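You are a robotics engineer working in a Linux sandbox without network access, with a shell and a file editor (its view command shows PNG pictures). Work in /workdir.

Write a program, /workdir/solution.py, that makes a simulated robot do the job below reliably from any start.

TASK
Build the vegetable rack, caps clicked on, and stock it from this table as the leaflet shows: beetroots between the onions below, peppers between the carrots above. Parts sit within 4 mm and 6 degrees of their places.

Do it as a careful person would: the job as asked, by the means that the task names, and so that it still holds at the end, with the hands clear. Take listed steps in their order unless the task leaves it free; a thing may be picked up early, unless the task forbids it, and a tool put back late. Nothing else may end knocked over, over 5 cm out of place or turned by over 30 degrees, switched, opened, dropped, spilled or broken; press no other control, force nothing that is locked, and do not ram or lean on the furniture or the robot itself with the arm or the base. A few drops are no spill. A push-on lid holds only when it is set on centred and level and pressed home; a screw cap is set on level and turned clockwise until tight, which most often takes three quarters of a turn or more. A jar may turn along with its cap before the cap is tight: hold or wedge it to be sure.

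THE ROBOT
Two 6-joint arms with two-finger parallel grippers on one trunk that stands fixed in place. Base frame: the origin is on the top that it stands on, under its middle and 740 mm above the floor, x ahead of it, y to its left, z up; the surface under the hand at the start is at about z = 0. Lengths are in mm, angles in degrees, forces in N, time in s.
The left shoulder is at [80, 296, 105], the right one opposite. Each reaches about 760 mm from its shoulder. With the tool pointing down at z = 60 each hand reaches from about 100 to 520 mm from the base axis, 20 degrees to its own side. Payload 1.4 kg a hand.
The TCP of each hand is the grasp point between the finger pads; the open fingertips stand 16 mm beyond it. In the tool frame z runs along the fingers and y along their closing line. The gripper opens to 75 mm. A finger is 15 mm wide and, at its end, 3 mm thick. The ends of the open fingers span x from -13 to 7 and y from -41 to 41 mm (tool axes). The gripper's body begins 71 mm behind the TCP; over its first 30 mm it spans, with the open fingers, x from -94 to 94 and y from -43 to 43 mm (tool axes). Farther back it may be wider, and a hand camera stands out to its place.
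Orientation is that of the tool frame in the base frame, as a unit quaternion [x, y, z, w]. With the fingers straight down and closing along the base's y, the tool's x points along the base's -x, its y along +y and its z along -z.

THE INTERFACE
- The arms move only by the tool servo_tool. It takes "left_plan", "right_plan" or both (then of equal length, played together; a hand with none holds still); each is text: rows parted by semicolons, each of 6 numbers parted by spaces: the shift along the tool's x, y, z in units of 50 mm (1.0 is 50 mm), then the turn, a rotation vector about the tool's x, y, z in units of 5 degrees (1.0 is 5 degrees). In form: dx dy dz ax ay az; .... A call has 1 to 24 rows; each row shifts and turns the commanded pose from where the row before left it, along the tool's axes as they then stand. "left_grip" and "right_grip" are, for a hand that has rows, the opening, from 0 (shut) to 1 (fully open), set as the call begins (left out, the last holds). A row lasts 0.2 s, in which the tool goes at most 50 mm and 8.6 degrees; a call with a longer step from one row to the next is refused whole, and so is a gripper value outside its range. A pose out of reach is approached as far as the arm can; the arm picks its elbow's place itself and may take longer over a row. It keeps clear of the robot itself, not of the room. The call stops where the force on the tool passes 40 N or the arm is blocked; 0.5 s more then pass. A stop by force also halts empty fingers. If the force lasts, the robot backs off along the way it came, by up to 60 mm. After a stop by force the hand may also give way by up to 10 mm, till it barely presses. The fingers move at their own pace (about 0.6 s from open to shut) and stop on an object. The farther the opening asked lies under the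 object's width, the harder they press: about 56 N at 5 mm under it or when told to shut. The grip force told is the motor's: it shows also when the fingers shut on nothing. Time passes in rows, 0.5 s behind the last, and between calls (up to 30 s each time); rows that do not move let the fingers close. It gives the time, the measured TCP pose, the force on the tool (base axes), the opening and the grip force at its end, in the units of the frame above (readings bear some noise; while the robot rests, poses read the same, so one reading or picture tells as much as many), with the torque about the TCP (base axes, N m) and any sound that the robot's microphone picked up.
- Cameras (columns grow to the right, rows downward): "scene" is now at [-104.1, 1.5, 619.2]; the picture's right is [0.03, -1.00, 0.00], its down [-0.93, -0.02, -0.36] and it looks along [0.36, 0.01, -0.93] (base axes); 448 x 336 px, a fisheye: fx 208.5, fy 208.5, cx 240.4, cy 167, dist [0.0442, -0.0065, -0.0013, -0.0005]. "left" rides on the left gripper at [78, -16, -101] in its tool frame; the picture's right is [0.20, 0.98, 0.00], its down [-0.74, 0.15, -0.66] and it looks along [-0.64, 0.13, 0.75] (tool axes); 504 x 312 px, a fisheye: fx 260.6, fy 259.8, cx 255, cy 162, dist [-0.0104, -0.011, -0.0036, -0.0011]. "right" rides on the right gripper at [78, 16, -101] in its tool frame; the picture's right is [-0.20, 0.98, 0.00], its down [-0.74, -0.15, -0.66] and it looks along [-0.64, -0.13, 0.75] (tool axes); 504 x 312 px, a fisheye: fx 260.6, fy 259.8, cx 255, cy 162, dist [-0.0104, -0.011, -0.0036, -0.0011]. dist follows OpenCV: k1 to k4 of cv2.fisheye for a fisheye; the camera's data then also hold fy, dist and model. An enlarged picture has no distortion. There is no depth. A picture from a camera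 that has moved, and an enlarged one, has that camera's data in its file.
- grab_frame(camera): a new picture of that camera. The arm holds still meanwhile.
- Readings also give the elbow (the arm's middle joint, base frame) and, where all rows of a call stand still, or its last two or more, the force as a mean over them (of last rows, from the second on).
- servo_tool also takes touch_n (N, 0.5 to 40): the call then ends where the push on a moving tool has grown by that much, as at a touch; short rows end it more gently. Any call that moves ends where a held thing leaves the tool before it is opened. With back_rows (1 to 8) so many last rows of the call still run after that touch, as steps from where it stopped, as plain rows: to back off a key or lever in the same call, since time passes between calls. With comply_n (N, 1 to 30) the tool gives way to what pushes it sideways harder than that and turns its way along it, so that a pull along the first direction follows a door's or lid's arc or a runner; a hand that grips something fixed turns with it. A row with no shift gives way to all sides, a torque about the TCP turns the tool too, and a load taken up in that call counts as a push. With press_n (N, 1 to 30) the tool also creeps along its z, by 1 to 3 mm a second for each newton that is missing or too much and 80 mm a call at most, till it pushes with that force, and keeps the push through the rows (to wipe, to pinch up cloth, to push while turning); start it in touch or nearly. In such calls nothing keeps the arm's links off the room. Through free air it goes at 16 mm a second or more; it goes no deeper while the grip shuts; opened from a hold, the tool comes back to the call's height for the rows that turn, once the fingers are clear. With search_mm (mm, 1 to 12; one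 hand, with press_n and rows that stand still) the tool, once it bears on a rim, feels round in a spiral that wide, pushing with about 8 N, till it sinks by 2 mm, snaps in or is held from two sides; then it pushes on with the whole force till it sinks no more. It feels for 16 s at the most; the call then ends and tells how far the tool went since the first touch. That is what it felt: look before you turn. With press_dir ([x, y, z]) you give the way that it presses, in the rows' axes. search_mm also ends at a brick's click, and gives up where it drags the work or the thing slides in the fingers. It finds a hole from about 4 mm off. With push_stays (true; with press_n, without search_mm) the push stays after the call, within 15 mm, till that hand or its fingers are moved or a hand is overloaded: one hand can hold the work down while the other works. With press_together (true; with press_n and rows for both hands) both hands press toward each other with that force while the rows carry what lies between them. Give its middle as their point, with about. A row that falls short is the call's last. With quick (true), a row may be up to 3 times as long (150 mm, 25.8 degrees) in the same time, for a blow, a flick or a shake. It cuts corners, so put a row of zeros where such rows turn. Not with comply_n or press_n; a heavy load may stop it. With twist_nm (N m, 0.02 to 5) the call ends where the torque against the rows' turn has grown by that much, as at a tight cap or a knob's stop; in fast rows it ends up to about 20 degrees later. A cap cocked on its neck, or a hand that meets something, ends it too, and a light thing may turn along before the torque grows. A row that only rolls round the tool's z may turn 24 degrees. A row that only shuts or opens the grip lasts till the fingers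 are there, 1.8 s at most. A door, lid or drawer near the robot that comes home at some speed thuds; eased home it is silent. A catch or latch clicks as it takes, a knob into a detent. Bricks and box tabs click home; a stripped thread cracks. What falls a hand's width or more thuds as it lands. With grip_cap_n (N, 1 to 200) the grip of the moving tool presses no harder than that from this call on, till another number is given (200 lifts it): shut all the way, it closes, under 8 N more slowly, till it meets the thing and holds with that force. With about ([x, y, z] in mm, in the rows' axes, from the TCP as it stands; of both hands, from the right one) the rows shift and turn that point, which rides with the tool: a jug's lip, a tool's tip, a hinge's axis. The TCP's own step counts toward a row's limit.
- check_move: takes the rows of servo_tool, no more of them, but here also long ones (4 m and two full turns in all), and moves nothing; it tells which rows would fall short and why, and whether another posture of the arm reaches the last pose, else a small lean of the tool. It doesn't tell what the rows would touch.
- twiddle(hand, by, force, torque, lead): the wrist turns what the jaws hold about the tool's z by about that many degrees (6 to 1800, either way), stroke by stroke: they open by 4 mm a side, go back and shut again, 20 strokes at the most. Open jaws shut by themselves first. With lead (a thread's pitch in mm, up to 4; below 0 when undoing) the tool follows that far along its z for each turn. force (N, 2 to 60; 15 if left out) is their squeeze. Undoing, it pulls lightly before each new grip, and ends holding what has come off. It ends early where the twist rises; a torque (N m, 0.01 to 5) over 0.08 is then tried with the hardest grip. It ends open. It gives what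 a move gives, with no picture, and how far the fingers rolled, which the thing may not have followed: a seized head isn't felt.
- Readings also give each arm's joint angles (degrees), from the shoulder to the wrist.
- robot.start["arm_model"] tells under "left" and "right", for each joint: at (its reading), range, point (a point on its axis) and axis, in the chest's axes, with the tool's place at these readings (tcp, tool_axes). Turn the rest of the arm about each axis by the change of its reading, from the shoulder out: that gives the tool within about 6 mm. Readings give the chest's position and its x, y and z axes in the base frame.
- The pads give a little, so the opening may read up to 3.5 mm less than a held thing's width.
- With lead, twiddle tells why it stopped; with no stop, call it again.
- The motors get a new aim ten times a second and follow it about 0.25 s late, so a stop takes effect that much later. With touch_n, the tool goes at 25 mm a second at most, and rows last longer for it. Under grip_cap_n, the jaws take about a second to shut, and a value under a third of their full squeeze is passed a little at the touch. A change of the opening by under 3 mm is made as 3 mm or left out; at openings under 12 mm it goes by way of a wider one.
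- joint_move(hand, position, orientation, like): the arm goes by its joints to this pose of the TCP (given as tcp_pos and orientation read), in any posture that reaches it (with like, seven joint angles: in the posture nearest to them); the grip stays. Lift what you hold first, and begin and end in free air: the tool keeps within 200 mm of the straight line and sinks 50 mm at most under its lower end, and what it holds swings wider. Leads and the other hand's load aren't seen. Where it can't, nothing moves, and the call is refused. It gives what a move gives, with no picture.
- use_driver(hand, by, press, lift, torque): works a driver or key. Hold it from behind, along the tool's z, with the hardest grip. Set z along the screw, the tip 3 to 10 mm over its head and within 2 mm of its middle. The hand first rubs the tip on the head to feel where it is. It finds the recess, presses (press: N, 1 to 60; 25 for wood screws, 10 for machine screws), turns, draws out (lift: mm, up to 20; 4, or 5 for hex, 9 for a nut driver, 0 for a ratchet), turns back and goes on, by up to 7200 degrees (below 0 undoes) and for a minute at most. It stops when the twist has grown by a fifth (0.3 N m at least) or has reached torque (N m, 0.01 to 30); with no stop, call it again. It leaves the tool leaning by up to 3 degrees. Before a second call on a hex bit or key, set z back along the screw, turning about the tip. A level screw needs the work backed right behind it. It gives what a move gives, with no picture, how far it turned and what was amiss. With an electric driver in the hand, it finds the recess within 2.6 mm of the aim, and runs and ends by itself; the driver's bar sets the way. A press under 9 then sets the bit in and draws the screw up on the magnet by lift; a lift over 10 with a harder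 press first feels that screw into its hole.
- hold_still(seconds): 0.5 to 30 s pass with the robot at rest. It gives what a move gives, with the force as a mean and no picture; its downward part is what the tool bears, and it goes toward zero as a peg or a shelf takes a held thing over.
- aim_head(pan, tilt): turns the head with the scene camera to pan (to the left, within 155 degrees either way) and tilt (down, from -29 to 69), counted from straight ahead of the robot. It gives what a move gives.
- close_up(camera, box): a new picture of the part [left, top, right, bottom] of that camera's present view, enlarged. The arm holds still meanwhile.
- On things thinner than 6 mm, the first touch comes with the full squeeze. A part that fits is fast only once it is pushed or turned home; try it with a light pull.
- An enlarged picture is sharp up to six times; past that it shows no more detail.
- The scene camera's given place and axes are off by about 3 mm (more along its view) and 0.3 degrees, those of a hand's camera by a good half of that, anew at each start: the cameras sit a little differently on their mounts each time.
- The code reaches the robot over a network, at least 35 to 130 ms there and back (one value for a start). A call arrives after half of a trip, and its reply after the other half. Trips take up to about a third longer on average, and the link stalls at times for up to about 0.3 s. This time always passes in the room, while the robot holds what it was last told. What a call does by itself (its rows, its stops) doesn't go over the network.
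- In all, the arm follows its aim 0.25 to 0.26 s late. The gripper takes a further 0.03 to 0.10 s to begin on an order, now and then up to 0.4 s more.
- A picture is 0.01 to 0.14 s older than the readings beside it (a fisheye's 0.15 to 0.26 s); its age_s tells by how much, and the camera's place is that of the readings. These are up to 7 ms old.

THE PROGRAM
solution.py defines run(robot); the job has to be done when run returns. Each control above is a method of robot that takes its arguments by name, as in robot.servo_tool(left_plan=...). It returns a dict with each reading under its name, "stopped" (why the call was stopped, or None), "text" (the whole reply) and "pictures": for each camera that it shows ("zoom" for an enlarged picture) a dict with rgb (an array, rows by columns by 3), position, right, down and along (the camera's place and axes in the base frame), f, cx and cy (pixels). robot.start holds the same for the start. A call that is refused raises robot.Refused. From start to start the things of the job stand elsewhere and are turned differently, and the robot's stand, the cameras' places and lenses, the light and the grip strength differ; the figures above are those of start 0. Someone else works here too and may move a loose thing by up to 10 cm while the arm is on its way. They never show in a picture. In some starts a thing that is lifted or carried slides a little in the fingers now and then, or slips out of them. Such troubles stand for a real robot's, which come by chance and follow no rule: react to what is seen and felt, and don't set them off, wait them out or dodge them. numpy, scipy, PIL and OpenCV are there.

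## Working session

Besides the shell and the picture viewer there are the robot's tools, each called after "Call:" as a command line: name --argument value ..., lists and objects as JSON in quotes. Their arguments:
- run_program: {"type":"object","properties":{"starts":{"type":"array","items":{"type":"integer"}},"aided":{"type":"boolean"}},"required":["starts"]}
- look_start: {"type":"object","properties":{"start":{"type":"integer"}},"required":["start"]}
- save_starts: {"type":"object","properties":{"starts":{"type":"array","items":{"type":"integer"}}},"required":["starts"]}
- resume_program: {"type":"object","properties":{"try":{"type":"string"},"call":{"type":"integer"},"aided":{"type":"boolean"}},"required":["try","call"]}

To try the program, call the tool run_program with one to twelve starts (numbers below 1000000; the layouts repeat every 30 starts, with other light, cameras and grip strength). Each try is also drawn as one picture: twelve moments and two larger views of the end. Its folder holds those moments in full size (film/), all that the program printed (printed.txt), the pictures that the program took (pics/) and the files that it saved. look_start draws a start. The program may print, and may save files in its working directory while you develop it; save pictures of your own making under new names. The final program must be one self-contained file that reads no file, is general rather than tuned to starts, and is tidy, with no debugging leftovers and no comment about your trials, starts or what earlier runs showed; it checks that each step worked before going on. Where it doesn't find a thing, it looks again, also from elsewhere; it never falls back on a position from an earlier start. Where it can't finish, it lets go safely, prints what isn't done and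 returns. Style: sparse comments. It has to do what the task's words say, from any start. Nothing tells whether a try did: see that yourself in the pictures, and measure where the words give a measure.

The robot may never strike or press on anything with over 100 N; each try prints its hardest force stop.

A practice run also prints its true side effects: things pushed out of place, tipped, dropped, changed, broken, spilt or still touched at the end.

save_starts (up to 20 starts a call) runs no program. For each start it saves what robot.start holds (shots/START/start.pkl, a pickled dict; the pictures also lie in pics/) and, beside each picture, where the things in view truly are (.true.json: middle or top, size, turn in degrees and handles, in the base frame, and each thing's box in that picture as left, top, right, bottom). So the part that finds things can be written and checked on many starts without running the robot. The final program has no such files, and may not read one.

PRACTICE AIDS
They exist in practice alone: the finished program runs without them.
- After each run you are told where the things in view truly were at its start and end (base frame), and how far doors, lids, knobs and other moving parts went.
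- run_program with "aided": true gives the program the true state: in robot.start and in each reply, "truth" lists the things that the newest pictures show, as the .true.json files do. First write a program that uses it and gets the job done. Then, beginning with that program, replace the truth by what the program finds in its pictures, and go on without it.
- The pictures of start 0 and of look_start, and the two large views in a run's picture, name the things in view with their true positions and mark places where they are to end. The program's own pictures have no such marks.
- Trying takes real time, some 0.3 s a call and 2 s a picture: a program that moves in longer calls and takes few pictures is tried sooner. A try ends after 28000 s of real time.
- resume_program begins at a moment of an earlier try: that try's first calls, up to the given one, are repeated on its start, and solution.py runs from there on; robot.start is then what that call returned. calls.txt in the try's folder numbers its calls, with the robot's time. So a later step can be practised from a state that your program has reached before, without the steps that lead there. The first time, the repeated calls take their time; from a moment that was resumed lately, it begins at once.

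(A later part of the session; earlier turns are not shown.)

```bash
cd /workdir; cat src/p6_job.py
```

```text
# --------------------------------------------------------------------- job

# Parts that are fitted: how far above its seat each engages, and the depths that it is lowered by.
FITS = {
    "post": (RIM - SEAT, (8, 16, 28, 42)),
    "yellow": (POST_LENGTH - SHOULDER, (10, 20, 32)),
    "cap": (POST_LENGTH - SHOULDER - RIM + RING_FOOT - CAP_GAP, (9,)),
}
GRIP_SIGMAS = {**dict.fromkeys(HANDLING, (3.5, 0.7, 3.5, 1, 2.5, 1)), **dict.fromkeys(PLUMP, (2.5, 0.8, 2.5, 0.3, 0.3, 0.3)),
               "carrot": (1.1, 0.7, 1.1, 0.6, 1.2, 0.6)}
LATE = ("cap", "carrot", "pepper")
SHORTFALLS = (0, 12, 20, 28, 38)  # A carrot may be laid this far short of its place and pushed the rest.
EASY, SETBACKS, STEPS = 9.0, 20, 150


class Transfer:
    """A way for an arm to carry a thing to a slot."""

    def __init__(self, thing, slot, arm=None, pick=None, place=None):
        self.thing, self.slot, self.arm, self.pick, self.place = thing, slot, arm, pick, place
        self.cost, self.grip = np.inf if place is None else place.cost, None


def cheapest(options):
    return min(options, key=lambda option: option.cost)


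class Job:
    def __init__(self, robot):
        self.robot = robot
        self.arms = [Arm(robot, "left"), Arm(robot, "right")]
        self.table = Table(robot, self.arms)
        self.rng = np.random.default_rng(0)
        self.plan = None
        self.hunted = self.cleared = False
        self.unchecked, self.flips = None, (0, 180)

    # Getting about

    def unfold(self):
        for arm in self.arms:
            tool = shift(*arm.pose[:3, 3] + (0, 0, 140)) @ facing(0, 50)
            arm.slide(tool, 30)
            arm.anchor()
            arm.swing(PARK)

    def travel(self, arm, angles, opening=None):
        self.park(self.arms[arm is self.arms[0]])
        if arm.adrift:
            arm.anchor()
        for waypoint in Router(arm, self.table.space(arm), max(arm.opening, opening or 0), self.rng).route(angles):
            arm.refuge = arm.angles
            arm.swing(waypoint, 32 if arm.held else 45, opening=opening)
        arm.refuge = None

    def park(self, arm):
        if np.abs(arm.angles - PARK).max() > 6:
            self.travel(arm, PARK)

    def recover(self):
        """Backs out of whatever the hands were at, and surveys the table."""
        for arm in self.arms:
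            if arm.held and not fits_between(arm.held.kind, arm.opening):
                self.table.forget(arm.held)
                arm.held = None
            if not arm.held and arm.reply[arm.name + "_grasp_force"] > 5:
                arm.fingers(arm.opening + 12)
            refuge, arm.refuge = arm.refuge, None
            if refuge is not None:
                arm.sore.append(arm.angles)
                arm.swing(refuge, 14)
            if arm.adrift:
                arm.anchor()
        for arm in self.arms:
            self.park(arm)
        self.table.survey()
        self.hunted, self.unchecked = False, None

    # Looking with the hands

    def sight(self, arm, basket):
        """Looks at a basket from the head and from the hand, to learn where the arm truly is."""
        watched = self.table.watch(basket)
        shot, shape, matched = self.table.view_of(arm.look(), basket), SHAPES[basket.kind], 0
        if shot.seen_share(shape, basket.pose) > 0.2 and watched is not False:
            cover = carried(shot.doubt, shot.pose, basket.pose)
            shot.doubt = np.zeros((6, 6))
            start, _, _ = shot.locate(shape, basket.pose, cover)
            pose, cover, matched = shot.fit(shape, start, np.diag([30, 30, 30, 9, 9, 9.0]) ** 2, reaches=(3, 2, 2))
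        if matched > 0.5:
            camera = basket.pose @ inv(pose) @ shot.pose
            arm.learn(arm.raw, camera, carried(cover + np.diag([0.3, 0.3, 0.1, 0.03, 0.03, 0.1]) ** 2, pose, camera))
        elif watched is False:
            raise Setback(f"the {basket.kind} basket is not where it was")

    def viewpoints(self, arm, target, count):
        """Joint angles from which the hand's camera looks toward a point, with room to spare."""
        bearing, pitch, lean, reach, down = self.rng.uniform(
            (-60, 25, -25, 190, -12), (60, 100, 25, 300, 12), (count, 5)).T
        radial = target - arm.foot[:3, 3]
        cameras = facing(np.degrees(np.arctan2(radial[1], radial[0])) + bearing, pitch, lean) @ arm.mount
        cameras[:, :3, 3] = target - reach[:, None] * (cameras @ turn("x", down))[:, :3, 2]
        angles = arm.angles_for(cameras @ inv(arm.mount))
        angles = angles[(arm.leeway(angles) > 8) & (angles[:, 2] > 30) & (np.abs(angles[:, 4] - 90) < 45)]
        if len(angles):
            margin = 60 if not arm.views else 35 if len(arm.views) < 3 else 20
            angles = angles[clearance(arm, self.table.space(arm), angles, WIDEST) > margin]
        return angles

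    def calibrate(self, arm):
        baskets = [self.table.yellow, self.table.green]
        while len(arm.views) < 6 and arm.outings < 12:
            arm.outings += 1
            options = []
            for basket in baskets:
                for angles in self.viewpoints(arm, basket.place + (0, 0, 30), 400)[:40]:
                    rates, noise = arm.camera_slopes(arm.raw_for(angles))
                    gain = np.linalg.slogdet(noise + np.diag([1, 1, 1, 0.2, 0.2, 0.2]) ** 2
                                             + rates @ arm.error_cover @ rates.T)[1]
                    way = norm(angles - arm.angles)
                    options.append((gain - way / 150 - 3 * (way < 20), angles, basket))
            if options:
                _, angles, basket = max(options, key=lambda option: option[0])
                self.travel(arm, angles)
                self.sight(arm, basket)

    @property
    def ready_arms(self):
        return [arm for arm in self.arms if len(arm.views) >= 3]

    def hunt(self):
        """Looks for missing things with the hands' cameras, first where the head can't see."""
        table, self.hunted = self.table, True
        points = grid(np.arange(100, 600, 40), np.arange(-800, table.holder.place[1] + 100, 40), [16])
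        space = table.space(self.arms[0])
        points = points[space.gaps(points[:, None], [0]).min(1) > 0]
        worth = np.array([1 + 20 * table.hidden(Thing("cap", shift(*point[:2]))) for point in points], float)
        for _ in range(10):
            if not any(map(table.missing, RESTS)):
                return
            options = []
            for arm, target in itertools.product(self.ready_arms, self.rng.choice(points, 8, p=worth / worth.sum())):
                for angles in self.viewpoints(arm, target, 100)[:3]:
                    arm.lens.pose = arm.camera_at(arm.raw_for(angles), arm.errors)
                    seen = arm.lens.shows(arm.lens.pixels(points), 25) & (norm(points - arm.lens.eye, axis=1) < 400)
                    seen[seen] = space.sight_gap(arm.lens.eye, points[seen]) > 0
                    options.append((worth[seen].sum(), arm, angles, seen))
            if options:
                _, arm, angles, seen = max(options, key=lambda option: option[0])
                self.travel(arm, angles, WIDEST)
                table.admit(table.spot(arm.look(), table.area))
                worth[seen] *= 0.1
        table.phantoms.clear()

    # Choosing

    def goals(self, thing, slot, space):
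        """The poses that a thing may be given at a slot, and what speaks against each."""
        if slot.kind == "yellow":
            return slot.pose @ turn("z", np.array([0, 180])), 0
        poses, costs, load = slot.pose[None], 0, LOADS[slot.kind]
        if slot.kind == "carrot" and slot.base:
            placed = [other for other in self.table.things if other.kind == "carrot" and other.base]
            flip, short = grid([180 * (other.local[2, 2] < 0) for other in placed[:1]] or self.flips, SHORTFALLS).T
            poses = slot.pose @ shift(y=-np.sign(slot.local[1, 3]) * short) @ turn("x", flip)
            costs = np.array([way and 6 + way / 20 + self.push_for(thing, pose, slot).cost / 4
                              for pose, way in zip(poses, short)])
        if slot.kind in VEGETABLES:
            costs = np.where(space.gaps(apply(poses, load[:, :3]), load[:, 3]).min(1) > -6, costs, np.inf)
        return poses, costs

    def transfers(self, thing, slots, start=None):
        """For each slot, the best way to carry a thing there from where it is or from start."""
        options = [[Transfer(thing, slot)] for slot in slots]
        for arm in self.ready_arms:
            space = self.table.space(arm, thing)
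            starts = picks(arm, space, start or thing)
            costs = np.array([[pick.cost] for pick in starts])
            for slot, ways in zip(slots, options):
                goals, extras = self.goals(thing, slot, space)
                ends = places(arm, space, thing.kind, goals, HANDLING[thing.kind].grips, costs + extras)
                ways += [Transfer(thing, slot, arm, pick, place) for pick, place in zip(starts, ends)]
        return [cheapest(ways) for ways in options]

    def pairings(self, slots):
        """The best way to share out the loose things among slots, as one transfer for each."""
        ways = [self.transfers(thing, slots) for thing in self.table.loose(slots[0].kind)]
        costs = np.reshape([min(way.cost, 25) for row in ways for way in row], (-1, len(slots)))
        return [ways[row][column] for row, column in zip(*linear_sum_assignment(costs))]

    def detour(self, thing, slot):
        """The best transfer of a thing to a free spot from which it can go on to the slot."""
        spots = self.table.free_spots(thing)
        ways = sorted(self.transfers(thing, [spots[k] for k in self.rng.permutation(len(spots))[:40]]),
                      key=lambda way: way.cost)
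        with self.table.imagined(slot.kind):
            for way in ways:
                if np.isfinite(way.cost):
                    way.cost += self.transfers(thing, [slot], way.slot)[0].cost
        return cheapest(ways + [Transfer(thing, None)])

    def stockable(self, site):
        """Whether the carrots' places, the hardest to reach, can be served with the green basket at a site."""
        def served(slot, arm):
            space = table.space(arm, *table.loose("carrot"))
            goals, extras = self.goals(None, slot, space)
            return cheapest(places(arm, space, "carrot", goals, HANDLING["carrot"].grips, extras)).cost < 1.5 * EASY

        table = self.table
        with table.imagined("carrot"):
            table.green.pose = site
            return all(any(served(slot, arm) for arm in self.ready_arms) for slot in table.open_slots("carrot"))

    def siting(self):
        """A short transfer of the empty green basket, if it stands too close to an arm."""
        green = self.table.green
        if not self.stockable(green.pose):
            spots = self.table.free_spots(green)
            spots.sort(key=lambda spot: -min(distance(spot.pose, arm.foot) for arm in self.arms))
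            for way in self.transfers(green, spots[:20]):
                if way.cost < 2 * EASY and self.stockable(way.slot.pose):
                    return way
        return None

    def clearing(self):
        """A transfer that saves a thing from being walled in by the rack, or turns it round, if one is needed."""
        for kind in LATE:
            options = []
            with self.table.imagined(kind):
                for flip in self.flips[:2 if kind == "carrot" else 1]:
                    either, self.flips = self.flips, (flip,)
                    ways, self.flips = self.pairings(self.table.open_slots(kind)), either
                    options.append((sum(min(way.cost, 25) for way in ways), flip, ways))
            _, flip, ways = min(options)
            if kind == "carrot":
                self.flips = (flip,)
            for direct in ways:
                way = self.detour(direct.thing, direct.slot) if direct.cost > EASY else direct
                if way.cost < direct.cost - 1:
                    return way
        self.cleared = True
        return None

    def choose(self, slots):
        """The next transfer. Where parts get in each other's way, the hardest of the slots goes first."""
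        kind = slots[0].kind
        things = self.table.loose(kind)
        if not things:
            raise Setback(f"a {kind} is not to be found")
        ways = self.pairings(slots) if kind in LATE else [
            cheapest(ways) for ways in zip(*(self.transfers(thing, slots) for thing in things))]
        way = max(ways, key=lambda way: way.cost)
        if kind in LATE and (kind != "carrot" or way.cost > 2 * EASY):
            way = cheapest(ways)
        if way.cost > 2 * EASY:
            way = cheapest([way] + [self.detour(thing, way.slot) for thing in things[:2]])
        if not np.isfinite(way.cost):
            raise Setback(f"no way to move a {kind}")
        return way

    # Taking

    def recheck(self, arm, thing):
        """Finds a thing again with the hand that hovers over it."""
        shot = arm.look(thing.points if thing.kind == "cap" else None, 80)
        self.table.notice(shot, thing.place)
        if not self.table.track(shot, thing) and not self.table.watch(thing):
            self.table.forget(thing)
            self.table.phantoms.append(thing.pose)
            raise Setback(f"the {thing.kind} is not where it was")

    def take(self, plan):
        arm, thing, pick, handling = plan.arm, plan.thing, plan.pick, HANDLING[plan.thing.kind]
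        grip, planned = inv(pick.tool) @ pick.pose, thing.pose
        self.travel(arm, arm.angles_for(pick.hover), handling.opening_for(thing))
        self.recheck(arm, thing)
        if norm(step_between(planned, thing.pose)) > 12:
            return
        pose = thing.pose @ inv(planned) @ pick.pose
        tool = pose @ inv(grip)
        arm.refuge = arm.angles
        arm.slide(stepped(tool, 0.35 * step_between(pick.tool, pick.hover)))
        arm.slide(tool, 8)
        arm.settle(tool, within=1.5)
        arm.fingers(0, grip_cap_n=handling.squeeze)
        if not fits_between(thing.kind, arm.opening):
            self.table.forget(thing)
            raise Setback(f"the fingers missed the {thing.kind}")
        thing.rest_on(None)
        arm.held, arm.grip, self.plan = thing, inv(arm.pose) @ pose, plan
        arm.grip[1, 3] = grip[1, 3]
        plan.grip, tool = arm.grip, arm.pose
        raised = shift(z=handling.lift) @ tool
        arm.refuge = arm.angles_for(raised)
        arm.slide(raised, 12)
        if (raised - arm.pose)[2, 3] > 13 + 2 * WEIGHTS[thing.kind]:
            arm.slide(tool, 8)
            self.let_go(arm, pick)
            raise Setback(f"something came along with the {thing.kind}")

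    # Placing

    def gauge(self, arm, basket):
        """Finds where the held thing is, from the hand and the head; returns the doubt in that."""
        thing, tool, shot = arm.held, arm.pose, arm.look()
        thing.pose = tool @ self.plan.grip
        cover = carried(spread(tool, GRIP_SIGMAS[thing.kind]), tool, thing.pose)
        cover = inv(inv(cover) + np.diag([0, 0, 1 / 2.5, 0, 0, 0]) ** 2)
        view, pose = self.table.view_of(shot, thing), thing.pose
        view.doubt = np.diag([0.5, 0.5, 0.5, 0.08, 0.08, 0.08]) ** 2
        seen, left, matched = view.locate(SHAPES[thing.kind], pose, cover)
        if matched > 0.6:
            pose, cover = seen, left
        view, doubt = self.table.view_of(shot, basket), carried(shot.doubt, shot.pose, basket.pose)
        view.doubt = np.zeros((6, 6))
        seen, left, matched = view.locate(SHAPES[basket.kind], basket.pose, doubt)
        if matched > 0.5:
            pose, doubt = basket.pose @ inv(seen) @ pose, left
        thing.pose = pose
        cover = cover + carried(doubt, basket.pose, pose) + np.diag([0.4, 0.4, 0.4, 0.1, 0.1, 0.1]) ** 2
        shot = self.table.look(np.vstack([thing.points, thing.points - (0, 0, 20)]))
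        self.table.track(shot, thing, cover, 0.72 if thing.kind == "post" else 0.45)
        arm.grip = inv(arm.pose) @ thing.pose
        return cover

    def set_down(self, arm, basket, goal):
        self.gauge(arm, basket)
        tool = goal @ inv(arm.grip)
        arm.slide(shift(z=14) @ tool, 10)
        arm.slide(shift(z=4) @ tool, 4)
        arm.settle(shift(z=4) @ tool, arm.grip[:3, 3], 0.8)
        arm.slide(shift(z=-1.5) @ tool, 3)

    def seat(self, arm, basket, local):
        """Lowers the held part into or onto its seat, trying a little to each side if it meets the rim."""
        entry, arm.clicks = FITS[arm.held.kind][0], 0
        for aside in (0, 0, 2.5, -2.5, 4.5, -4.5):
            for _ in range(4):
                cover = self.gauge(arm, basket)
                goal = shift(*aside * np.linalg.eigh(cover[:2, :2])[1][:, 1]) @ basket.pose @ local
                over = shift(z=entry + 5) @ goal
                miss = norm(step_between(over, arm.pose @ arm.grip) * (1, 1, 0.3, 0.7, 0.7, 1))
                arm.settle(over @ inv(arm.grip), arm.grip[:3, 3], 0.7)
                if miss < 2:
                    break
            try:
                if self.lower(arm, basket, goal):
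                    return
            except Setback:
                # A part that is well engaged would pull the rack along if it were lifted.
                if arm.clicks or (arm.pose @ arm.grip)[2, 3] < goal[2, 3] + entry - 15:
                    return
                raise
            arm.swing(arm.refuge, 8)
            self.sight(arm, basket)
        raise Setback(f"the {arm.held.kind} doesn't go home")

    def lower(self, arm, basket, goal):
        """Whether the held part goes down to its seat."""
        kind = arm.held.kind
        entry, depths = FITS[kind]
        for depth in depths:
            arm.slide(shift(z=entry - depth) @ goal @ inv(arm.grip), 3)
            reached = goal[2, 3] + entry - (arm.pose @ arm.grip)[2, 3]
            if reached < 0.55 * depth:
                break
        if reached < min(0.55 * depths[-1], 10):
            return False
        if kind == "yellow":
            self.gauge(arm, basket)
            return apply(arm.pose @ arm.grip, np.c_[LUGS, np.zeros(4)])[:, 2].max() < goal[2, 3] + 15
        return kind == "post" or self.press(arm, goal)

    def press(self, arm, goal):
        """Bears down on the held cap; tells whether it clicked."""
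        tool = goal @ inv(arm.grip)
        for force in (6, 12, 16, 20, 25, 30):
            if not arm.clicks:
                arm.lean(tool, force, goal[:3, 3])
        arm.lean(tool, 0, goal[:3, 3])
        return arm.clicks > 0

    def let_go(self, arm, place):
        thing, handling = arm.held, HANDLING[arm.held.kind]
        thing.pose = arm.pose @ arm.grip
        away = stepped(arm.pose, step_between(place.tool, place.hover))
        arm.held, arm.refuge = None, arm.angles_for(away)
        arm.fingers(arm.opening + handling.loose - handling.width + 1.5)
        arm.slide(away, 12)
        arm.refuge = None

    def destination(self, back=False):
        """Where the held thing can go with the grip that it has: to its slot, another one, or back."""
        arm, thing, pick = self.plan.arm, self.plan.thing, self.plan.pick
        space, grips = self.table.space(arm), (inv(pick.pose) @ pick.tool)[None]
        slots = self.table.open_slots(thing.kind) if self.plan.slot.base else [self.plan.slot]
        slots = [] if back else sorted(slots, key=lambda slot: slot is not self.plan.slot)
        for slot in slots + [Thing(thing.kind, pick.pose)] + self.table.free_spots(thing):
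            goals, extras = self.goals(thing, slot, space)
            place = places(arm, space, thing.kind, goals, grips, extras)[0]
            if np.isfinite(place.cost):
                return slot, place
        raise Setback(f"no place for the {thing.kind}")

    def deliver(self, slot, place):
        arm, thing, basket = self.plan.arm, self.plan.thing, slot.base
        local = inv(slot.pose) @ place.pose
        self.travel(arm, arm.angles_for(shift(z=HANDLING[thing.kind].drop) @ place.tool))
        if basket:
            self.sight(arm, basket)
        arm.refuge = arm.angles
        slot.tries += 1
        if thing.kind in FITS and basket:
            self.seat(arm, basket, slot.local @ local)
        else:
            landmark = basket or (self.table.yellow if thing is self.table.green else self.table.green)
            self.set_down(arm, landmark, shift(*slot.allowance) @ slot.pose @ local)
        self.let_go(arm, place)
        thing.rest_on(slot if basket else None)
        self.unchecked = thing.kind
        for other in self.table.things:
            if other.base and other.kind != thing.kind:
                other.base.mends = max(other.base.mends, 4)
        if thing.kind in FITS and basket:
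            thing.local = np.eye(4)
            self.inspect(arm, thing)
        else:
            self.table.lay(thing)
            self.recheck(arm, thing)

    def inspect(self, arm, part):
        cover = np.diag([1.5, 1.5, 1.5, 1, 1, 1]) ** 2
        seen = self.table.track(self.table.look(part.points), part, cover)
        if seen is False and not self.table.track(arm.look(), part, cover) or misfit(part, part.base) > 1.2:
            self.table.forget(part)
            raise Setback(f"the {part.kind} doesn't sit right")
        if part.kind != "yellow":
            part.local = np.eye(4)

    def mend(self, thing):
        """Brings a vegetable closer to its place, by a push or by setting it down anew."""
        slot = thing.base
        slot.mends += 1
        way = self.transfers(thing, [slot])[0]
        direct = way.cost < 2 * EASY and distance(way.place.pose, slot.pose) < 1
        if thing.kind == "carrot" and not direct and abs(thing.local[1, 3]) > max(2.5, abs(thing.local[2, 3])):
            push = self.push_for(thing, thing.pose, slot)
            if np.isfinite(push.cost):
                return self.nudge(push)
        if way.cost < 2 * EASY:
            if distance(thing.pose, slot.pose) < 8:
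                slot.allowance = slot.allowance + 0.35 * (slot.place - thing.place) * (1, 1, 0)
            self.take(way)

    def push_for(self, carrot, pose, slot):
        """The best way to push a carrot sideways from a pose to its slot."""
        flip = turn("x", 180 * (pose[:3, 2] @ slot.pose[:3, 2] < 0))
        _, aside, along = -apply(inv(slot.pose), [pose[:3, 3]])[0]
        way = slot.pose[:3, :3] @ (0, np.sign(aside), np.clip(along / max(abs(aside), 1), -0.7, 0.7))
        starts, ends = shift(*-6 * way) @ pose @ PUSHES, shift(*way) @ slot.pose @ flip @ PUSHES
        options = [Transfer(carrot, slot)]
        for arm in self.ready_arms:
            space, costs = self.table.space(arm, carrot), np.where(ends[:, :3, 0] @ way > 0.3, PUSH_COSTS, np.inf)
            for tools, weight in ((starts, 1), (ends, 1), (shift(z=25) @ starts, 0.3), (shift(z=50) @ starts, 0.3)):
                costs = strain(arm, space, tools, PUSH_OPENING, costs, weight)
            k = costs.argmin()
            visit = Visit(slot.pose @ flip, ends[k], shift(*-8 * way + (0, 0, 4)) @ ends[k], costs[k])
            options.append(Transfer(carrot, slot, arm, Visit(pose, starts[k], shift(z=50) @ starts[k], 0), visit))
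        return cheapest(options)

    def nudge(self, push):
        arm, start, end = push.arm, push.pick, push.place
        self.travel(arm, arm.angles_for(start.hover), PUSH_OPENING)
        self.sight(arm, push.slot.base)
        arm.refuge = arm.angles
        arm.slide(start.tool, 8)
        arm.settle(start.tool)
        arm.slide(end.tool, 2)
        arm.insist(end.tool, unit(end.tool[:3, 3] - start.tool[:3, 3]))
        arm.slide(end.hover, 4)
        arm.swing(arm.refuge, 12)
        arm.refuge, push.thing.pose, self.unchecked = None, end.pose, "carrot"

    # The whole job

    def advance(self):
        """Takes the next step; tells whether the job is done."""
        table = self.table
        kind = next((slot.kind for slot in table.open_slots()), None)
        for arm in self.arms:
            self.calibrate(arm)
        if any(arm.held for arm in self.arms):
            self.deliver(*self.destination())
        elif self.unchecked and (self.unchecked != kind or table.astray(2.5)):
            self.recover()
        elif not self.hunted and any(map(table.missing, RESTS)):
            self.hunt()
        elif not self.unchecked and table.astray():
            self.mend(table.astray()[0])
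        elif kind:
            way = self.siting() if table.open_slots() == table.slots else None
            if kind == "post" and not self.cleared:
                way = self.clearing()
            self.take(way or self.choose(table.open_slots(kind)))
        else:
            return True
        return False

    def work(self, unsure=True):
        """Tells whether the job got done."""
        setbacks = 0
        for _ in range(STEPS):
            try:
                if unsure:
                    self.recover()
                unsure = False
                if self.advance():
                    return True
            except (Setback, self.robot.Refused) as setback:
                print("Looking again:", setback)
                unsure, setbacks = True, setbacks + 1
                if setbacks == SETBACKS:
                    break
        return False

    def give_up(self):
        """Sets down what a hand still holds, clears the hands and tells what is left to do."""
        for _ in range(3):
            with contextlib.suppress(Setback, self.robot.Refused):
                self.recover()
                if not any(arm.held for arm in self.arms):
                    break
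                self.deliver(*self.destination(back=True))
        left = [slot.kind for slot in self.table.open_slots()]
        print("Not done:", ", ".join(f"{left.count(kind)} x {kind}" for kind in dict.fromkeys(left)) or "last check")


def run(robot):
    job = Job(robot)
    job.unfold()
    if not job.work():
        job.give_up()
```

```bash
cd /workdir; cat src/p5_table.py; cat dev/harness.py dev/full.py dev/resume.py dev/offline.py
```

```text
# ------------------------------------------------------------------- table

HEAD_AIMS = [{"pan": pan, "tilt": down} for pan, down in ((-6, 56), (12, 60), (-24, 52))]
TABLE_AREA = ((0, 700), (-900, 660))
SEAT, CAP_GAP = 12.0, 1.5
FLAT = np.diag([4, 4, 0.15, 0.03, 0.03, 2.0]) ** 2
BALLS = ("onion", "beetroot")
PLUMP = (*BALLS, "pepper")
VEGETABLES = (*PLUMP, "carrot")

# The leaflet, step by step: what goes where in which basket.
LEAFLET = [
    ("onion", "green", [shift(x, y, FLOOR + 25) for x, y in grid((-73, 73), (-34, 34))]),
    ("beetroot", "green", [shift(0, y, FLOOR + 23) for y in (-34, 34)]),
    ("post", "green", [shift(x, y, SEAT) for x, y in LUGS]),
    ("yellow", "green", [shift(z=SEAT + SHOULDER - RING_FOOT)]),
    ("cap", "yellow", [shift(x, y, RIM + CAP_GAP) for x, y in LUGS]),
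    ("carrot", "yellow", [shift(0, y, FLOOR + 14) @ turn("y", 90) for y in (-50, 50)]),
    ("pepper", "yellow", [shift(x, 0, FLOOR + 38) for x in (-44, 44)]),
]
COUNTS = {kind: len(poses) for kind, _, poses in LEAFLET}
LIMITS = (0.55, 0.58, 0.64, 0.7, 0.78, 0.85, 1.0, np.inf)  # The misfit that is let pass after so many corrections.
SEATED = {"post": (0.7, 0.7, 3, 0.5, 0.5, 0.01), "yellow": (2, 2, 2, 0.7, 0.7, 1), "cap": (1.5, 1.5, 3, 2, 2, 0.01)}


def freedom(thing):
    """The covariance of how a resting thing may lie off its known pose."""
    if thing.base is not None and thing.kind in SEATED:
        return np.diag(SEATED[thing.kind]) ** 2
    if thing.kind in (*BASKETS, "holder"):
        return FLAT
    if thing.kind == "post" and tilt(thing.pose) < 45:
        return np.diag([3, 3, 2.5, 0.3, 0.3, 0.01]) ** 2
    return np.diag([5, 5, 0.4, 0.3, 0.3, 4 if abs(thing.pose[2, 2]) < 0.7 else 0.01]) ** 2


def misfit(thing, slot):
    """How far a thing is from a slot, as a share of what is allowed."""
    local = inv(slot.pose) @ thing.pose
    lean = abs(np.degrees(np.arcsin(local[1, 2]))) if thing.kind == "carrot" else tilt(local)
    off = norm(local[:3, 3] * (1, 1, 0.5 if thing.kind in SEATED else 1))
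    return max(off / 4, 0 if thing.kind in BALLS else lean / 6)


def gap_between(thing, other):
    load = LOADS[thing.kind]
    return Space(other.solids()).gaps(apply(thing.pose, load[:, :3])[None], load[:, 3]).min()


class Table:
    """What is known to be on the table, and the head's camera that watches it."""

    def __init__(self, robot, arms):
        self.robot, self.arms = robot, arms
        self.correction, self.doubt = None, np.diag([0.25, 0.25, 0.25, 0.02, 0.02, 0.02]) ** 2
        self.green, self.yellow, self.holder = Thing("green"), Thing("yellow"), Thing("holder")
        self.tray = self.overview = None
        self.aims = itertools.cycle(HEAD_AIMS)
        self.parts, self.room, self.phantoms = [self.yellow], [], []
        baskets = {"green": self.green, "yellow": self.yellow}
        self.slots = [Thing(kind, pose, baskets[basket]) for kind, basket, poses in LEAFLET for pose in poses]

    @property
    def things(self):
        held = [arm.held for arm in self.arms]
        return [thing for thing in (self.green, self.holder, *self.parts) if thing not in held]

    @property
    def stacked(self):
        return self.yellow.base is not None

    def loose(self, kind):
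        return [thing for thing in self.things if thing.kind == kind and thing.base is None]

    def missing(self, kind):
        return COUNTS[kind] - sum(thing.kind == kind for thing in self.parts)

    def open_slots(self, kind=None):
        filled = [thing.base for thing in self.parts]
        return [slot for slot in self.slots if slot not in filled and kind in (None, slot.kind)]

    def forget(self, thing):
        thing.rest_on(None)
        if thing in self.parts[1:]:
            self.parts.remove(thing)

    def space(self, arm, *ignored):
        solids = [part for thing in [*self.things, self.tray] if thing not in (None, *ignored) for part in thing.solids()]
        other = self.arms[arm is self.arms[0]]
        for centres, radii in other.body(PARK, 0)[:8]:
            solids.append(rod(centres[0], centres[-1], radii.max() + 25))
        return Space(self.room + solids + [solid(other.foot, (35, 100, 20), 5), rod(
            other.foot[:3, 3], other.foot[:3, 3] + (0, 0, 160), 60)], self.overview.eye)

    def support(self, place):
        """The basket or tray that lies under a place, if any."""
        for thing, half in ((self.yellow, (110, 75)), (self.green, (110, 75)), (self.tray, (150, 125))):
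            if thing and thing.place[2] < place[2] and (abs(apply(inv(thing.pose), [place])[0, :2]) < half).all():
                return thing
        return None

    def floor_at(self, place):
        support = self.support(place)
        return support.place[2] + FLOOR if support else 0.0

    def lay(self, thing):
        """Takes a thing that was let go to lie at rest."""
        if thing.kind not in RESTS:
            thing.pose = levelled(thing.pose, 0 if thing.kind in BASKETS else HOLDER_FLOOR)
            return
        rest, (x, y, _) = RESTS[thing.kind][0][0], thing.pose[:3, 2]
        spin = turn("z", np.degrees(np.arctan2(y, x)) * (tilt(rest) > 45))
        thing.pose = shift(*thing.place[:2], self.floor_at(thing.place + (0, 0, 10))) @ spin @ rest

    def astray(self, least=0):
        """The vegetables that are too far off their places and worth another try."""
        return [thing for thing in self.things if thing.kind in VEGETABLES and thing.base
                and misfit(thing, thing.base) > max(least, LIMITS[thing.base.mends])]

    def free_spots(self, thing):
        """Slots on the bare table or tray where a thing could wait."""
        poses, margin = [], 30
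        if thing.kind in RESTS:
            rest = RESTS[thing.kind][0][0]
            headings = (0, 90, 180, 270) if tilt(rest) > 45 else (0,)
            poses = [shift(x, y, self.floor_at((x, y, 10))) @ turn("z", angle) @ rest for x, y, angle
                     in grid(np.arange(160, 540, 60), np.arange(-750, self.holder.place[1], 60), headings)
                     if self.support((x, y, 10)) in (None, self.tray)]
        elif thing.kind in BASKETS:
            ways = span(120, 30) if thing is self.yellow else span(40, 10)
            x, y, angle = np.array([step for step in grid(ways, ways, span(15, 15)) if norm(step[:2]) < 1.1 * ways[-1]]).T
            poses, margin = levelled(thing.pose, 0) @ shift(x, y) @ turn("z", angle), 10
        tray = self.tray.solids()[thing.kind in RESTS:] if self.tray else []
        space = Space(self.room[1:] + tray + [part for other in self.things if other is not thing
                                              for part in other.solids()])
        load = LOADS[thing.kind]
        return [Thing(thing.kind, pose) for pose in poses
                if space.gaps(apply(pose, load[:, :3])[None], load[:, 3]).min() > margin]

    @contextlib.contextmanager
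    def imagined(self, kind):
        """For a while, the table as it will be when the turn of a kind of things comes."""
        before = [(thing, thing.base, thing.local) for thing in (self.green, *self.parts)]
        for slot in self.open_slots():
            if slot.kind == kind:
                break
            for thing in self.loose(slot.kind)[:1]:
                thing.base, thing.local = slot, np.eye(4)
        yield
        for thing, base, local in before:
            thing.base, thing.local = base, local

    # Pictures

    def look(self, points=None, margin=8):
        """A picture from the head, enlarged round points if there are any."""
        if points is None:
            picture = self.robot.grab_frame(camera="scene")["pictures"]["scene"]
        else:
            picture = self.robot.close_up(camera="scene", box=self.overview.box(points, margin))["pictures"]["zoom"]
        pose = camera_pose(picture)
        shot = Shot(picture, pose if self.correction is None else self.correction @ pose, self.doubt)
        shot = shot.without([hull for arm in self.arms for hull in arm.hulls(3)])
        if points is None:
            self.overview = shot
        return shot

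    def view_of(self, shot, thing):
        """The picture without what stands in front of a thing."""
        points = thing.points
        far, low = np.percentile(norm((points - shot.eye)[:, :2], axis=1), 90), points[:, 2].min()
        parts = [apply(arm.pose @ arm.grip, SHAPES[arm.held.kind].points) for arm in self.arms
                 if arm.held not in (None, thing)]
        for other in self.things:
            if other is thing:
                continue
            hulls = [other.points]
            if other.kind in BASKETS:
                hulls = apply(other.pose, LUG_HULLS[other.kind])
                eye, middle = apply(inv(other.pose), [shot.eye, points.mean(0)])
                parts += [apply(other.pose, hull) for normal, offset, hull in SCREENS
                          if low < other.place[2] + RIM - 5
                          and ((eye @ normal > offset) != (middle @ normal > offset) or middle[2] < 0)]
            alike = SHAPES[other.kind].colour == SHAPES[thing.kind].colour
            parts += [hull for hull in hulls
                      if alike or hull[:, 2].max() > low + 4 and norm((hull.mean(0) - shot.eye)[:2]) < far]
        return shot.tinted(self.green.points).without(parts)

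    def track(self, shot, thing, cover=None, least=0.45):
        """Moves a thing to where the picture shows it: True if it does, None if the place is hidden."""
        shot, shape = self.view_of(shot, thing), SHAPES[thing.kind]
        pose, _, matched = shot.locate(shape, thing.pose, freedom(thing) if cover is None else cover)
        if matched > least:
            thing.pose = pose
            return True
        return False if shot.seen_share(shape, thing.pose) > 0.4 else None

    def watch(self, thing):
        return self.track(self.look(thing.points), thing)

    # The survey

    def find_part(self, kind, size, cover, floors=(0,)):
        """Pose and covariance of a basket or the holder, wherever it stands."""
        screens = [apply(self.yellow.pose, 1.04 * SHAPES["yellow"].points)] if kind == "holder" else []
        shape, frames, overview = SHAPES[kind], [], self.overview.without(screens)
        for floor in floors:
            plan = overview.plan(shape.colour, floor + 0.55 * shape.points[:, 2].max(), TABLE_AREA, 4)
            frames += [(*frame_of(patch), floor) for patch in patches(*plan, 3)]
        frames.sort(key=lambda frame: abs(frame[1] - size[0]) + 2 * abs(frame[2] - size[1]))
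        x, y, angle = grid(span(72, 3), span(27, 3), span(12, 2)).T
        steps, best = shift(x, y) @ turn("z", angle), (None, None, 0)
        for frame, _, _, floor in frames[:3]:
            start = levelled(frame, floor)
            start, _ = overview.search(shape, start, start @ steps, (4, 9))
            shot = self.look(apply(start, shape.points), 14).without(screens)
            start, _ = shot.search(shape, start, start @ steps, (3, 7))
            best = max(best, shot.fit(shape, start, cover), key=lambda fit: fit[2])
            if best[2] > 0.7:
                break
        if best[2] < 0.45:
            raise Setback(f"the {kind} part is not to be seen")
        return best[:2]

    def level_camera(self):
        """Corrects the head camera's pose so that the baskets lie flat on the table."""
        loose = np.diag([8, 8, 8, 1, 1, 3.0]) ** 2
        found = [self.find_part(kind, (290, 190), loose) for kind in BASKETS]
        camera = self.overview.pose
        info, pull = np.diag(np.repeat([4.0, 0.3], 3) ** -2), np.zeros(6)
        for pose, cover in found:
            rates = slopes(lambda step: stepped(camera, step) @ inv(camera) @ pose, np.zeros(6))[2:5]
            weight = inv(cover[2:5, 2:5] + np.diag([0.2, 0.08, 0.08]) ** 2)
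            info += rates.T @ weight @ rates
            pull += rates.T @ weight @ step_between(pose, levelled(pose, 0))[2:5]
        self.correction = stepped(camera, np.linalg.solve(info, pull)) @ inv(camera)
        self.overview.pose = self.correction @ camera
        self.green.pose, self.yellow.pose = (levelled(self.correction @ pose, 0) for pose, _ in found)
        self.holder.pose = self.find_part("holder", (250, 75), FLAT)[0]

    def find_baskets(self):
        def move(basket, pose):
            flip = abs(step_between(basket.pose, pose)[5]) > 90
            basket.pose = pose @ turn("z", 180 * flip)

        if self.green in self.things and self.watch(self.green) is False:
            move(self.green, self.find_part("green", (290, 190), FLAT)[0])
        if self.yellow in self.things and not self.watch(self.yellow):
            slot = next(slot for slot in self.slots if slot.kind == "yellow")
            pose = self.find_part("yellow", (290, 190), FLAT, (0, slot.place[2]))[0]
            self.yellow.rest_on(slot if distance(pose, slot.pose) < 6 else None)
            if self.stacked:
                self.yellow.local = np.eye(4)
            move(self.yellow, pose)

    def find_tray(self):
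        share, points = self.overview.plan("wicker", 10, TABLE_AREA, 4)
        offsets = np.stack(np.broadcast_arrays(span(240, 4)[:, None], span(240, 4), 0), -1)
        best = 0.5
        for angle in np.arange(0, 180, 1.5):
            beyond = (np.abs(apply(turn("z", -angle), offsets)[..., :2]) - (162, 138)).max(-1)
            inner, outer = (beyond < 0) & (beyond > -60), (beyond > 0) & (beyond < 20)
            scores = cv2.filter2D(share, -1, inner / inner.sum() - outer / outer.sum(), borderType=cv2.BORDER_CONSTANT)
            if scores.max() > best:
                best, place = scores.max(), points.reshape(-1, 3)[scores.argmax()]
                self.tray = Thing("tray", shift(*place[:2]) @ turn("z", angle))

    def find_room(self):
        """The walls, the leaflet that leans at the back, and what stands beyond the holder."""
        warmth, points = self.overview.plan("warmth", 0, ((400, 900), (-750, 500)), 5)
        x, y = points[..., 0], points[..., 1]
        limit = 0.4 * np.percentile(warmth[(abs(x - 640) < 40) & (y > -100)], 30) + 0.6 * np.median(warmth[x > 800])
        ends = np.where((cv2.medianBlur(warmth.astype(np.float32), 3) < limit) & (x < 780), x, 0).max(0)
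        wall = np.percentile(ends[y[0] > -100], 75)
        covered = np.convolve(ends < wall - 90, np.ones(30) / 30, "valid") > 0.95
        edge = np.flatnonzero(covered)[-1] + 29 if covered.any() else 29
        foot = np.percentile(ends[max(edge - 60, 0):edge - 2], 70)
        side = min(thing.place[1] for thing in self.things) - 80
        self.room = [
            solid(shift(z=-50), (2000, 2000, 50)), rod((0, 0, 0), (-170, 0, 600), 55),
            solid(shift(wall + 100), (105, 2000, 2000)), solid(shift(y=side - 100), (2000, 100, 2000)),
            solid(shift(foot, y[0, edge] - 215) @ turn("y", 30) @ shift(20, 0, 150), (20, 225, 150)),
            solid(shift(400, self.holder.place[1] + 245, 40), (280, 200, 40))]

    @property
< truncated lines 288-338 >
...els(np.array([mark.mean(0) for mark in marks]))
            near = (np.abs(pixels[:, None] - pixels) < 36).all(-1)
            group = near[near.sum(1).argmax()]
            found += self.spot(self.look(np.vstack(list(itertools.compress(marks, group))), 14), self.area)
            marks = list(itertools.compress(marks, ~group))
        return found

    def find_posts(self):
        """The posts that stand in the holder or in the sockets."""
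        found = []
        for poses in ([self.holder.pose @ shift(x, 0, HOLDER_FLOOR) for x in HOLDER_PLACES],
                      [slot.pose for slot in self.open_slots("post") if slot.tries]):
            posts = [Thing("post", pose) for pose in poses]
            if posts:
                shot = self.look(np.vstack([post.points for post in posts]))
                for post in posts:
                    steps = grid(span(3, 1), span(3, 1), *[[0]] * 4)
                    post.score = shot.search(SHAPES["post"], post.pose, stepped(post.pose, steps))[1] + 0.15
                found += posts
        return found

    def hidden(self, thing):
        """Whether the head is unable to see the place of a thing."""
        return bool(self.view_of(self.overview, thing).seen_share(SHAPES[thing.kind], thing.pose) < 0.6)

    def survey(self):
        """Finds everything anew that the head can see; the arms have to be out of the way."""
        if self.holder.local is None:
            self.correction = None
            self.robot.aim_head(**next(self.aims))
            self.look()
            self.level_camera()
        else:
            self.look()
        self.find_baskets()
        if self.open_slots("post") and self.watch(self.holder) is False:
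            self.holder.pose = self.find_part("holder", (250, 75), FLAT)[0]
        unseen = []
        for thing in self.things[2:]:
            if thing is self.yellow:
                continue
            if thing.base is None:
                thing.score = min(thing.score, 0.72)
                unseen += [thing] * self.hidden(thing)
                self.forget(thing)
            elif thing.kind != "cap" and (thing.base.base is self.yellow or not self.stacked):
                if self.watch(thing) is False or misfit(thing, thing.base) > (1.5 if thing.kind == "post" else 11):
                    self.forget(thing)
                elif thing.kind == "post":
                    thing.local = np.eye(4)
        if not self.room:
            self.find_tray()
        self.admit(self.find_loose() + (self.find_posts() if self.missing("post") else []) + unseen)
        if not self.room:
            self.find_room()


# ---- development harness
import pickle, time, traceback, os
np.set_printoptions(precision=1, suppress=True, linewidth=170)
LOG = []
NAMES = {'green': 'green basket', 'yellow': 'yellow basket', 'post': 'rack post', 'onion': 'red onion', 'beetroot': 'beetroot',
         'pepper': 'green pepper', 'carrot': 'carrot', 'cap': 'post cap'}
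class Spy:
    def __init__(s, r):
        s._r = r; s.Refused = r.Refused; s.start = dict(r.start); s.n = s.calls = 0; s.truth = {}; s.clock = 0
    def __getattr__(s, name):
        f = getattr(s._r, name)
        def g(**kw):
            r = f(**kw); s.n += 1; s.calls += 1; s.clock = r.get('clock', s.clock)
            LOG.append((s.n, name, kw, {k: v for k, v in r.items() if k not in ('pictures', 'truth')}, [a.aim for a in JOB[0].arms] if JOB else None))
            if r.get('truth'):
                s.truth = r['truth']
                for t in (s.truth['things'] if isinstance(s.truth, dict) else s.truth):
                    if 'basket' in t['name']: TRUEB[t['name'].split()[0]] = t
            t = r.get('text', '')
            for line in t.split('\n'):
                if any(w in line.lower() for w in ('sound', 'click', 'thud', 'heard')): say('TEXT', line[:200])
            if r.get('stopped'): say('STOPPED', r['stopped'])
            return r
        return g
JOB = []; SPY = []; TRUEB = {}
OUT = open('log.txt', 'w')
def say(*a):
    builtins.print('[%d %.0fs]' % (SPY[0].n, SPY[0].clock), *a, flush=True, file=OUT)
    if a[0].startswith(('SETBACK', 'END', 'STOPPED')): builtins.print('[%d %.0fs]' % (SPY[0].n, SPY[0].clock), *[str(x)[:90] for x in a], flush=True)
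def short(T): return '(%.1f %.1f %.1f h%.1f t%.1f)' % (*T[:3, 3], heading(T), tilt(T))
_fit = Shot.fit
KIND = {id(v): k for k, v in SHAPES.items()}
def fit(self, shape, pose, cover, start=None, reaches=(6, 4, 3, 2, 2)):
    r = _fit(self, shape, pose, cover, start, reaches); k = KIND[id(shape)]
    say('   fit', k, 'cam%d' % self.size[0], 'm%.2f' % r[2], short(r[0]), 'moved', step_between(pose, r[0]), 'sd', np.sqrt(np.diag(r[1])))
    im = cv2.resize(self.rgb[:, :, ::-1].astype(np.uint8), None, fx=1.5, fy=1.5, interpolation=cv2.INTER_CUBIC)
    hid = cv2.resize(self.hidden, im.shape[1::-1], interpolation=cv2.INTER_NEAREST)
    cv2.drawContours(im, cv2.findContours(hid, cv2.RETR_LIST, cv2.CHAIN_APPROX_SIMPLE)[0], -1, (255, 0, 255), 1)
    for u in self.outline(shape, r[0])[1]: cv2.circle(im, tuple(np.round(((u + .5) * 1.5 - .5) * 16).astype(int)), 14, (255, 255, 0), -1, cv2.LINE_AA, 4)
    cv2.imwrite('f%03d_%s.jpg' % (SPY[0].n, k), im)
    return r
Shot.fit = fit
_learn = Arm.learn
def learn(self, raw, camera, cover):
    b = step_between(self.camera_at(raw, self.errors), camera); t0 = self.pose; _learn(self, raw, camera, cover)
    say('   learn', self.name, len(self.views), 'miss', b, 'tcp moved', step_between(t0, self.pose)[:3], 'left', step_between(self.camera_at(raw, self.errors), camera))
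Arm.learn = learn
def harness(main):
    def run(robot):
        spy = Spy(robot); SPY.append(spy); t0 = time.time()
        try: main(spy)
        except Exception: say(traceback.format_exc()); print(traceback.format_exc()[-300:])
        say('END real %.0fs' % (time.time() - t0))
        pickle.dump(LOG, open('log.pkl', 'wb'))
        if JOB: pickle.dump([(a.errors, a.error_cover, a.views) for a in JOB[0].arms], open('cal.pkl', 'wb'))
    return run
_init = Job.__init__
def init(self, robot): _init(self, robot); JOB.append(self)
Job.__init__ = init
def show_table(t):
    for x in t.things + ([t.tray] if t.tray else []): say('  ', x.kind, short(x.pose), '%.2f' % x.score, *(['placed', x.local[:3, 3], 'misfit %.2f' % misfit(x, x.base), 'TRUE', truelocal(x)] if x.base else []))
    say('   room', [s[0][:3, 3] for s in t.room[2:5]], 'missing', {k: t.missing(k) for k in COUNTS if t.missing(k)})
def wrap(cls, name, after=None, before=None):
    f = getattr(cls, name)
    def g(self, *a, **k):
        if before: before(self, *a, **k)
        r = f(self, *a, **k)
        if after: after(self, r, *a, **k)
        return r
    setattr(cls, name, g)
def pitch(T): return np.degrees(np.arcsin(-T[2, 2]))
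def joints(a): return np.round(np.nan_to_num(a)).astype(int)
wrap(Arm, 'slide', lambda s, r, pose, *a, **k: say('   slide z%.0f err' % pose[2, 3], step_between(pose, s.pose), 'F', s.force, 'open', s.opening, *(['part', step_between(pose @ s.grip, s.pose @ s.grip)[:3]] if s.held else [])))
wrap(Arm, 'settle', lambda s, r, pose, *a, **k: say('   settle err', step_between(pose, s.pose), 'F', s.force, *(['part', step_between(pose @ s.grip, s.pose @ s.grip)[:3]] if s.held else [])))
wrap(Arm, 'lean', lambda s, r, pose, f, *a: say('   lean', f, 'err', step_between(pose, s.pose), 'F', s.force, 'clicks', s.clicks))
wrap(Arm, 'fingers', lambda s, r, o, **k: say('   fingers', round(o, 1), '->', s.opening, s.reply[s.name + '_grasp_force']))
wrap(Job, 'take', None, lambda s, p: say('TAKE', p.arm.name, p.thing.kind, short(p.thing.pose), '->', short(p.place.pose), 'slot' if p.slot.base else 'SPOT', 'cost %.1f %.1f pitch %.0f %.0f' % (p.pick.cost, p.cost, pitch(p.pick.tool), pitch(p.place.tool)), joints(p.arm.angles_for(p.pick.tool)), joints(p.arm.angles_for(p.place.tool))))
wrap(Job, 'advance', None, lambda s: snapshot(s))
wrap(Job, 'hunt', lambda s, r: show_table(s.table), lambda s: say('HUNT'))
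wrap(Job, 'recover', lambda s, r: show_table(s.table), lambda s: (snapshot(s), say('RECOVER')))
def placed(t): say('PLACED', t.kind, short(t.pose), 'local', t.local[:3, 3] if t.base else 'LOOSE', 'misfit %.2f' % (misfit(t, t.base) if t.base else -1), 'TRUE', truelocal(t))
wrap(Job, 'deliver', lambda s, r, *a: placed(s.plan.thing))
wrap(Job, 'mend', None, lambda s, t: say('MEND', t.kind, t.local[:3, 3], 'misfit %.2f' % misfit(t, t.base), t.base.mends, 'TRUE', truelocal(t)))
wrap(Job, 'gauge', lambda s, r, a, b: say('   gauge', short(a.pose @ a.grip), 'grip moved', step_between(a.pose @ s.plan.grip, a.pose @ a.grip), 'TRUE', true(Thing(a.held.kind, a.pose @ a.grip)), true(b)[1:2] if true(b) else None))
wrap(Job, 'lower', lambda s, r, a, b, g: say('LOWERED', r, step_between(g, a.pose @ a.grip)), lambda s, a, b, g: say('   from', step_between(g, a.pose @ a.grip)))
wrap(Job, 'nudge', None, lambda s, p: say('NUDGE', p.thing.local[:3, 3], p.arm.name, 'cost %.1f pitch %.0f' % (p.cost, pitch(p.place.tool))))
wrap(Arm, 'insist', lambda s, r, pose, w: say('   insist err', step_between(pose, s.pose), 'F', s.force))
wrap(Job, 'recheck', lambda s, r, a, t: say('   recheck', t.kind, short(t.pose), true(t)))
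_route = Router.route
def route(s, goal):
    t = time.time(); r = _route(s, goal); say('   route', s.arm.name, len(r), '%.1fs' % (time.time() - t), 'gaps', s.gaps(np.array([s.arm.angles] + r))); return r
Router.route = route
import builtins, io, zlib, base64
def print(*a, **k):
    if a and a[0] == 'Looking again:': say('SETBACK', *a[1:])
    else: builtins.print(*a, **k)
STATES = {}
class Packer(pickle.Pickler):
    def persistent_id(s, o):
        if o is SPY[0]: return 'robot'
        if isinstance(o, type) and globals().get(o.__name__) is o and o.__module__ == Job.__module__: return o.__name__
        if isinstance(o, np.ndarray) and o.dtype == np.float32 and o.size > 50000: return 'none'
        if isinstance(o, dict) and 'rgb' in o: return 'none'
class Unpacker(pickle.Unpickler):
    def persistent_load(s, i): return SPY[0] if i == 'robot' else None if i == 'none' else globals()[i]
def snapshot(j):
    b = io.BytesIO(); Packer(b).dump(j); STATES[SPY[0].calls] = zlib.compress(b.getvalue())
    pickle.dump(STATES, open('states.pkl', 'wb')); say('SNAP', SPY[0].calls)
def restore(robot):
    n, S = pickle.loads(base64.b85decode(STATE)); robot.n = robot.calls = n
    j = Unpacker(io.BytesIO(zlib.decompress(S))).load(); JOB.append(j)
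    j.table.look()
    return j
CENTRE = {'post': 95, 'cap': 9, 'green': 31, 'yellow': 31}
def true(thing):
    """true minus believed centre, true yaw and tilt"""
    T = SPY[0].truth; T = T['things'] if isinstance(T, dict) and T else T
    c = [t for t in T if t['name'] == NAMES[thing.kind]]
    if c:
        near = apply(thing.pose, [[0, 0, CENTRE.get(thing.kind, 0)]])[0]
        t = min(c, key=lambda t: norm(np.array(t['centre']) - near)); return t['centre'], np.array(t['centre']) - near, t['yaw'], t['tilt']
def truelocal(thing):
    """true offset from the true slot, tilt"""
    r = true(thing)
    if not r or not thing.base or thing.base.base.kind not in TRUEB: return r
    basket = thing.base.base; b = TRUEB[basket.kind]; yaw = heading(basket.pose) + (b['yaw'] - heading(basket.pose) + 90) % 180 - 90
    slot = shift(*b['centre'][:2], b['centre'][2] - 31) @ turn('z', yaw) @ thing.base.local
    return apply(inv(slot), [r[0]])[0] - (0, 0, CENTRE.get(thing.kind, 0)), r[2], r[3]
SETBACKS=6
_run = run
run = harness(_run)
SETBACKS=4
def main(robot):
    j=restore(robot); j.work(False)
run=harness(main)
import pickle,json,time,sys,glob
for f in sorted(glob.glob('/workdir/src/p*.py')): exec(open(f).read())
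np.set_printoptions(precision=1,suppress=True,linewidth=170)
class R: pass
def pitch(T): return np.degrees(np.arcsin(-T[2, 2]))
def world(s):
    r=R();r.start=pickle.load(open(f'/workdir/shots/{s}/start.pkl','rb'));j=Job(r);T=j.table
    for a in j.arms:a.raw=PARK.copy();a.views=[0]*6
    d={}
    for f in glob.glob(f'/workdir/shots/{s}/pics/000_*.true.json'):
        for t in json.load(open(f))['things']: d[(t['name'],tuple(t['centre']))]=t
    th=list(d.values());g=lambda n:[t for t in th if t['name']==n]
    P=lambda t,z=None:shift(*t['centre'][:2],t['centre'][2] if z is None else z)@turn('z',t['yaw'])
    T.green.pose=P(g('green basket')[0],0);T.yellow.pose=P(g('yellow basket')[0],0)
    p=np.array([t['centre'] for t in g('rack post')]);u=p[np.argmax(p[:,0])]-p[np.argmin(p[:,0])]
    T.holder.pose=shift(*p.mean(0)[:2],0)@turn('z',np.degrees(np.arctan2(u[1],u[0])))
    L=[Thing('post',P(t,6)) for t in g('rack post')]
    for k,n in (('onion','red onion'),('beetroot','beetroot'),('pepper','green pepper')):L+=[Thing(k,P(t)) for t in g(n)]
    L+=[Thing('carrot',P(t)@turn('y',90)) for t in g('carrot')]
    c=np.mean([t['centre'] for t in g('carrot')],0);rng=np.random.default_rng(s)
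    v=np.mean([t.place for t in L if t.kind in('onion','beetroot','pepper')],0)
    T.tray=Thing('tray',shift(v[0]+10,v[1]-10,0))
    for o in ((-35,125),(35,125),(-35,-120),(20,-130)):
        for _ in range(100):
            q=c[:2]+o+rng.normal(size=2)*15
            if q[0]<515 and Space(sum([t.solids() for t in L+[T.green,T.yellow]],[])).gaps(np.array([[[*q,9]]]),[12]).min()>12:break
        L.append(Thing('cap',shift(*q,0)))
    T.parts+=L
    ymin=min(t.place[1] for t in L)
    T.room=[solid(shift(z=-50),(2000,2000,50)),rod((0,0,0),(-170,0,600),55),solid(shift(830),(100,2000,2000)),solid(shift(y=ymin-180),(2000,100,2000)),
      solid(shift(570,c[1]-200,0)@turn('y',30)@shift(20,0,150),(20,230,150)),
      solid(shift(400,T.holder.place[1]+245,40),(280,200,40))]
    T.overview=R();T.overview.eye=np.array([-95,0,630.])
    return j
if __name__=='__main__':
  for s in map(int,sys.argv[1:]):
    j=world(s);T=j.table;t0=time.time();out=[];last=None
    for _ in range(40):
        if not T.open_slots():break
        slots=T.open_slots(T.open_slots()[0].kind)
        try: w=(slots[0].kind=='post' and not j.cleared and j.clearing()) or j.choose(slots)
        except Setback as e:
            out.append('\n  !!'+str(e));t=(T.loose(slots[0].kind) or [None])[0]
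            if t is None:break
            t.base,t.local=slots[0],np.eye(4);continue
        k=w.thing.kind;x=''
        if k in WATCHED and w.slot.base:
            up=shift(z=HANDLING[k].drop);h=screening(w.arm,T.overview.eye,(up@w.place.tool)[None],HANDLING[k].loose,apply(up@w.place.pose,WATCHED[k])[None])[0]
            if h>.2:x='h%.1f'%h
        w.thing.base=None;w.thing.pose=w.place.pose;w.thing.rest_on(w.slot if w.slot.base else None)
        if k in FITS and w.slot.base: w.thing.local=np.eye(4)
        if k=='carrot' and w.slot.base: x='s%.0f'%norm(w.thing.local[:3,3]);w.thing.local[:3,3]=0
        out.append(('|'+k[:3]+' ' if k!=last else '')+('' if w.slot.base else '*')+f'{w.arm.name[0]}{w.cost:.0f}p{pitch(w.pick.tool):.0f}{x}');last=k
    print(s,'%.0fs'%(time.time()-t0),T.green.place[:2],' '.join(out),flush=True)
```

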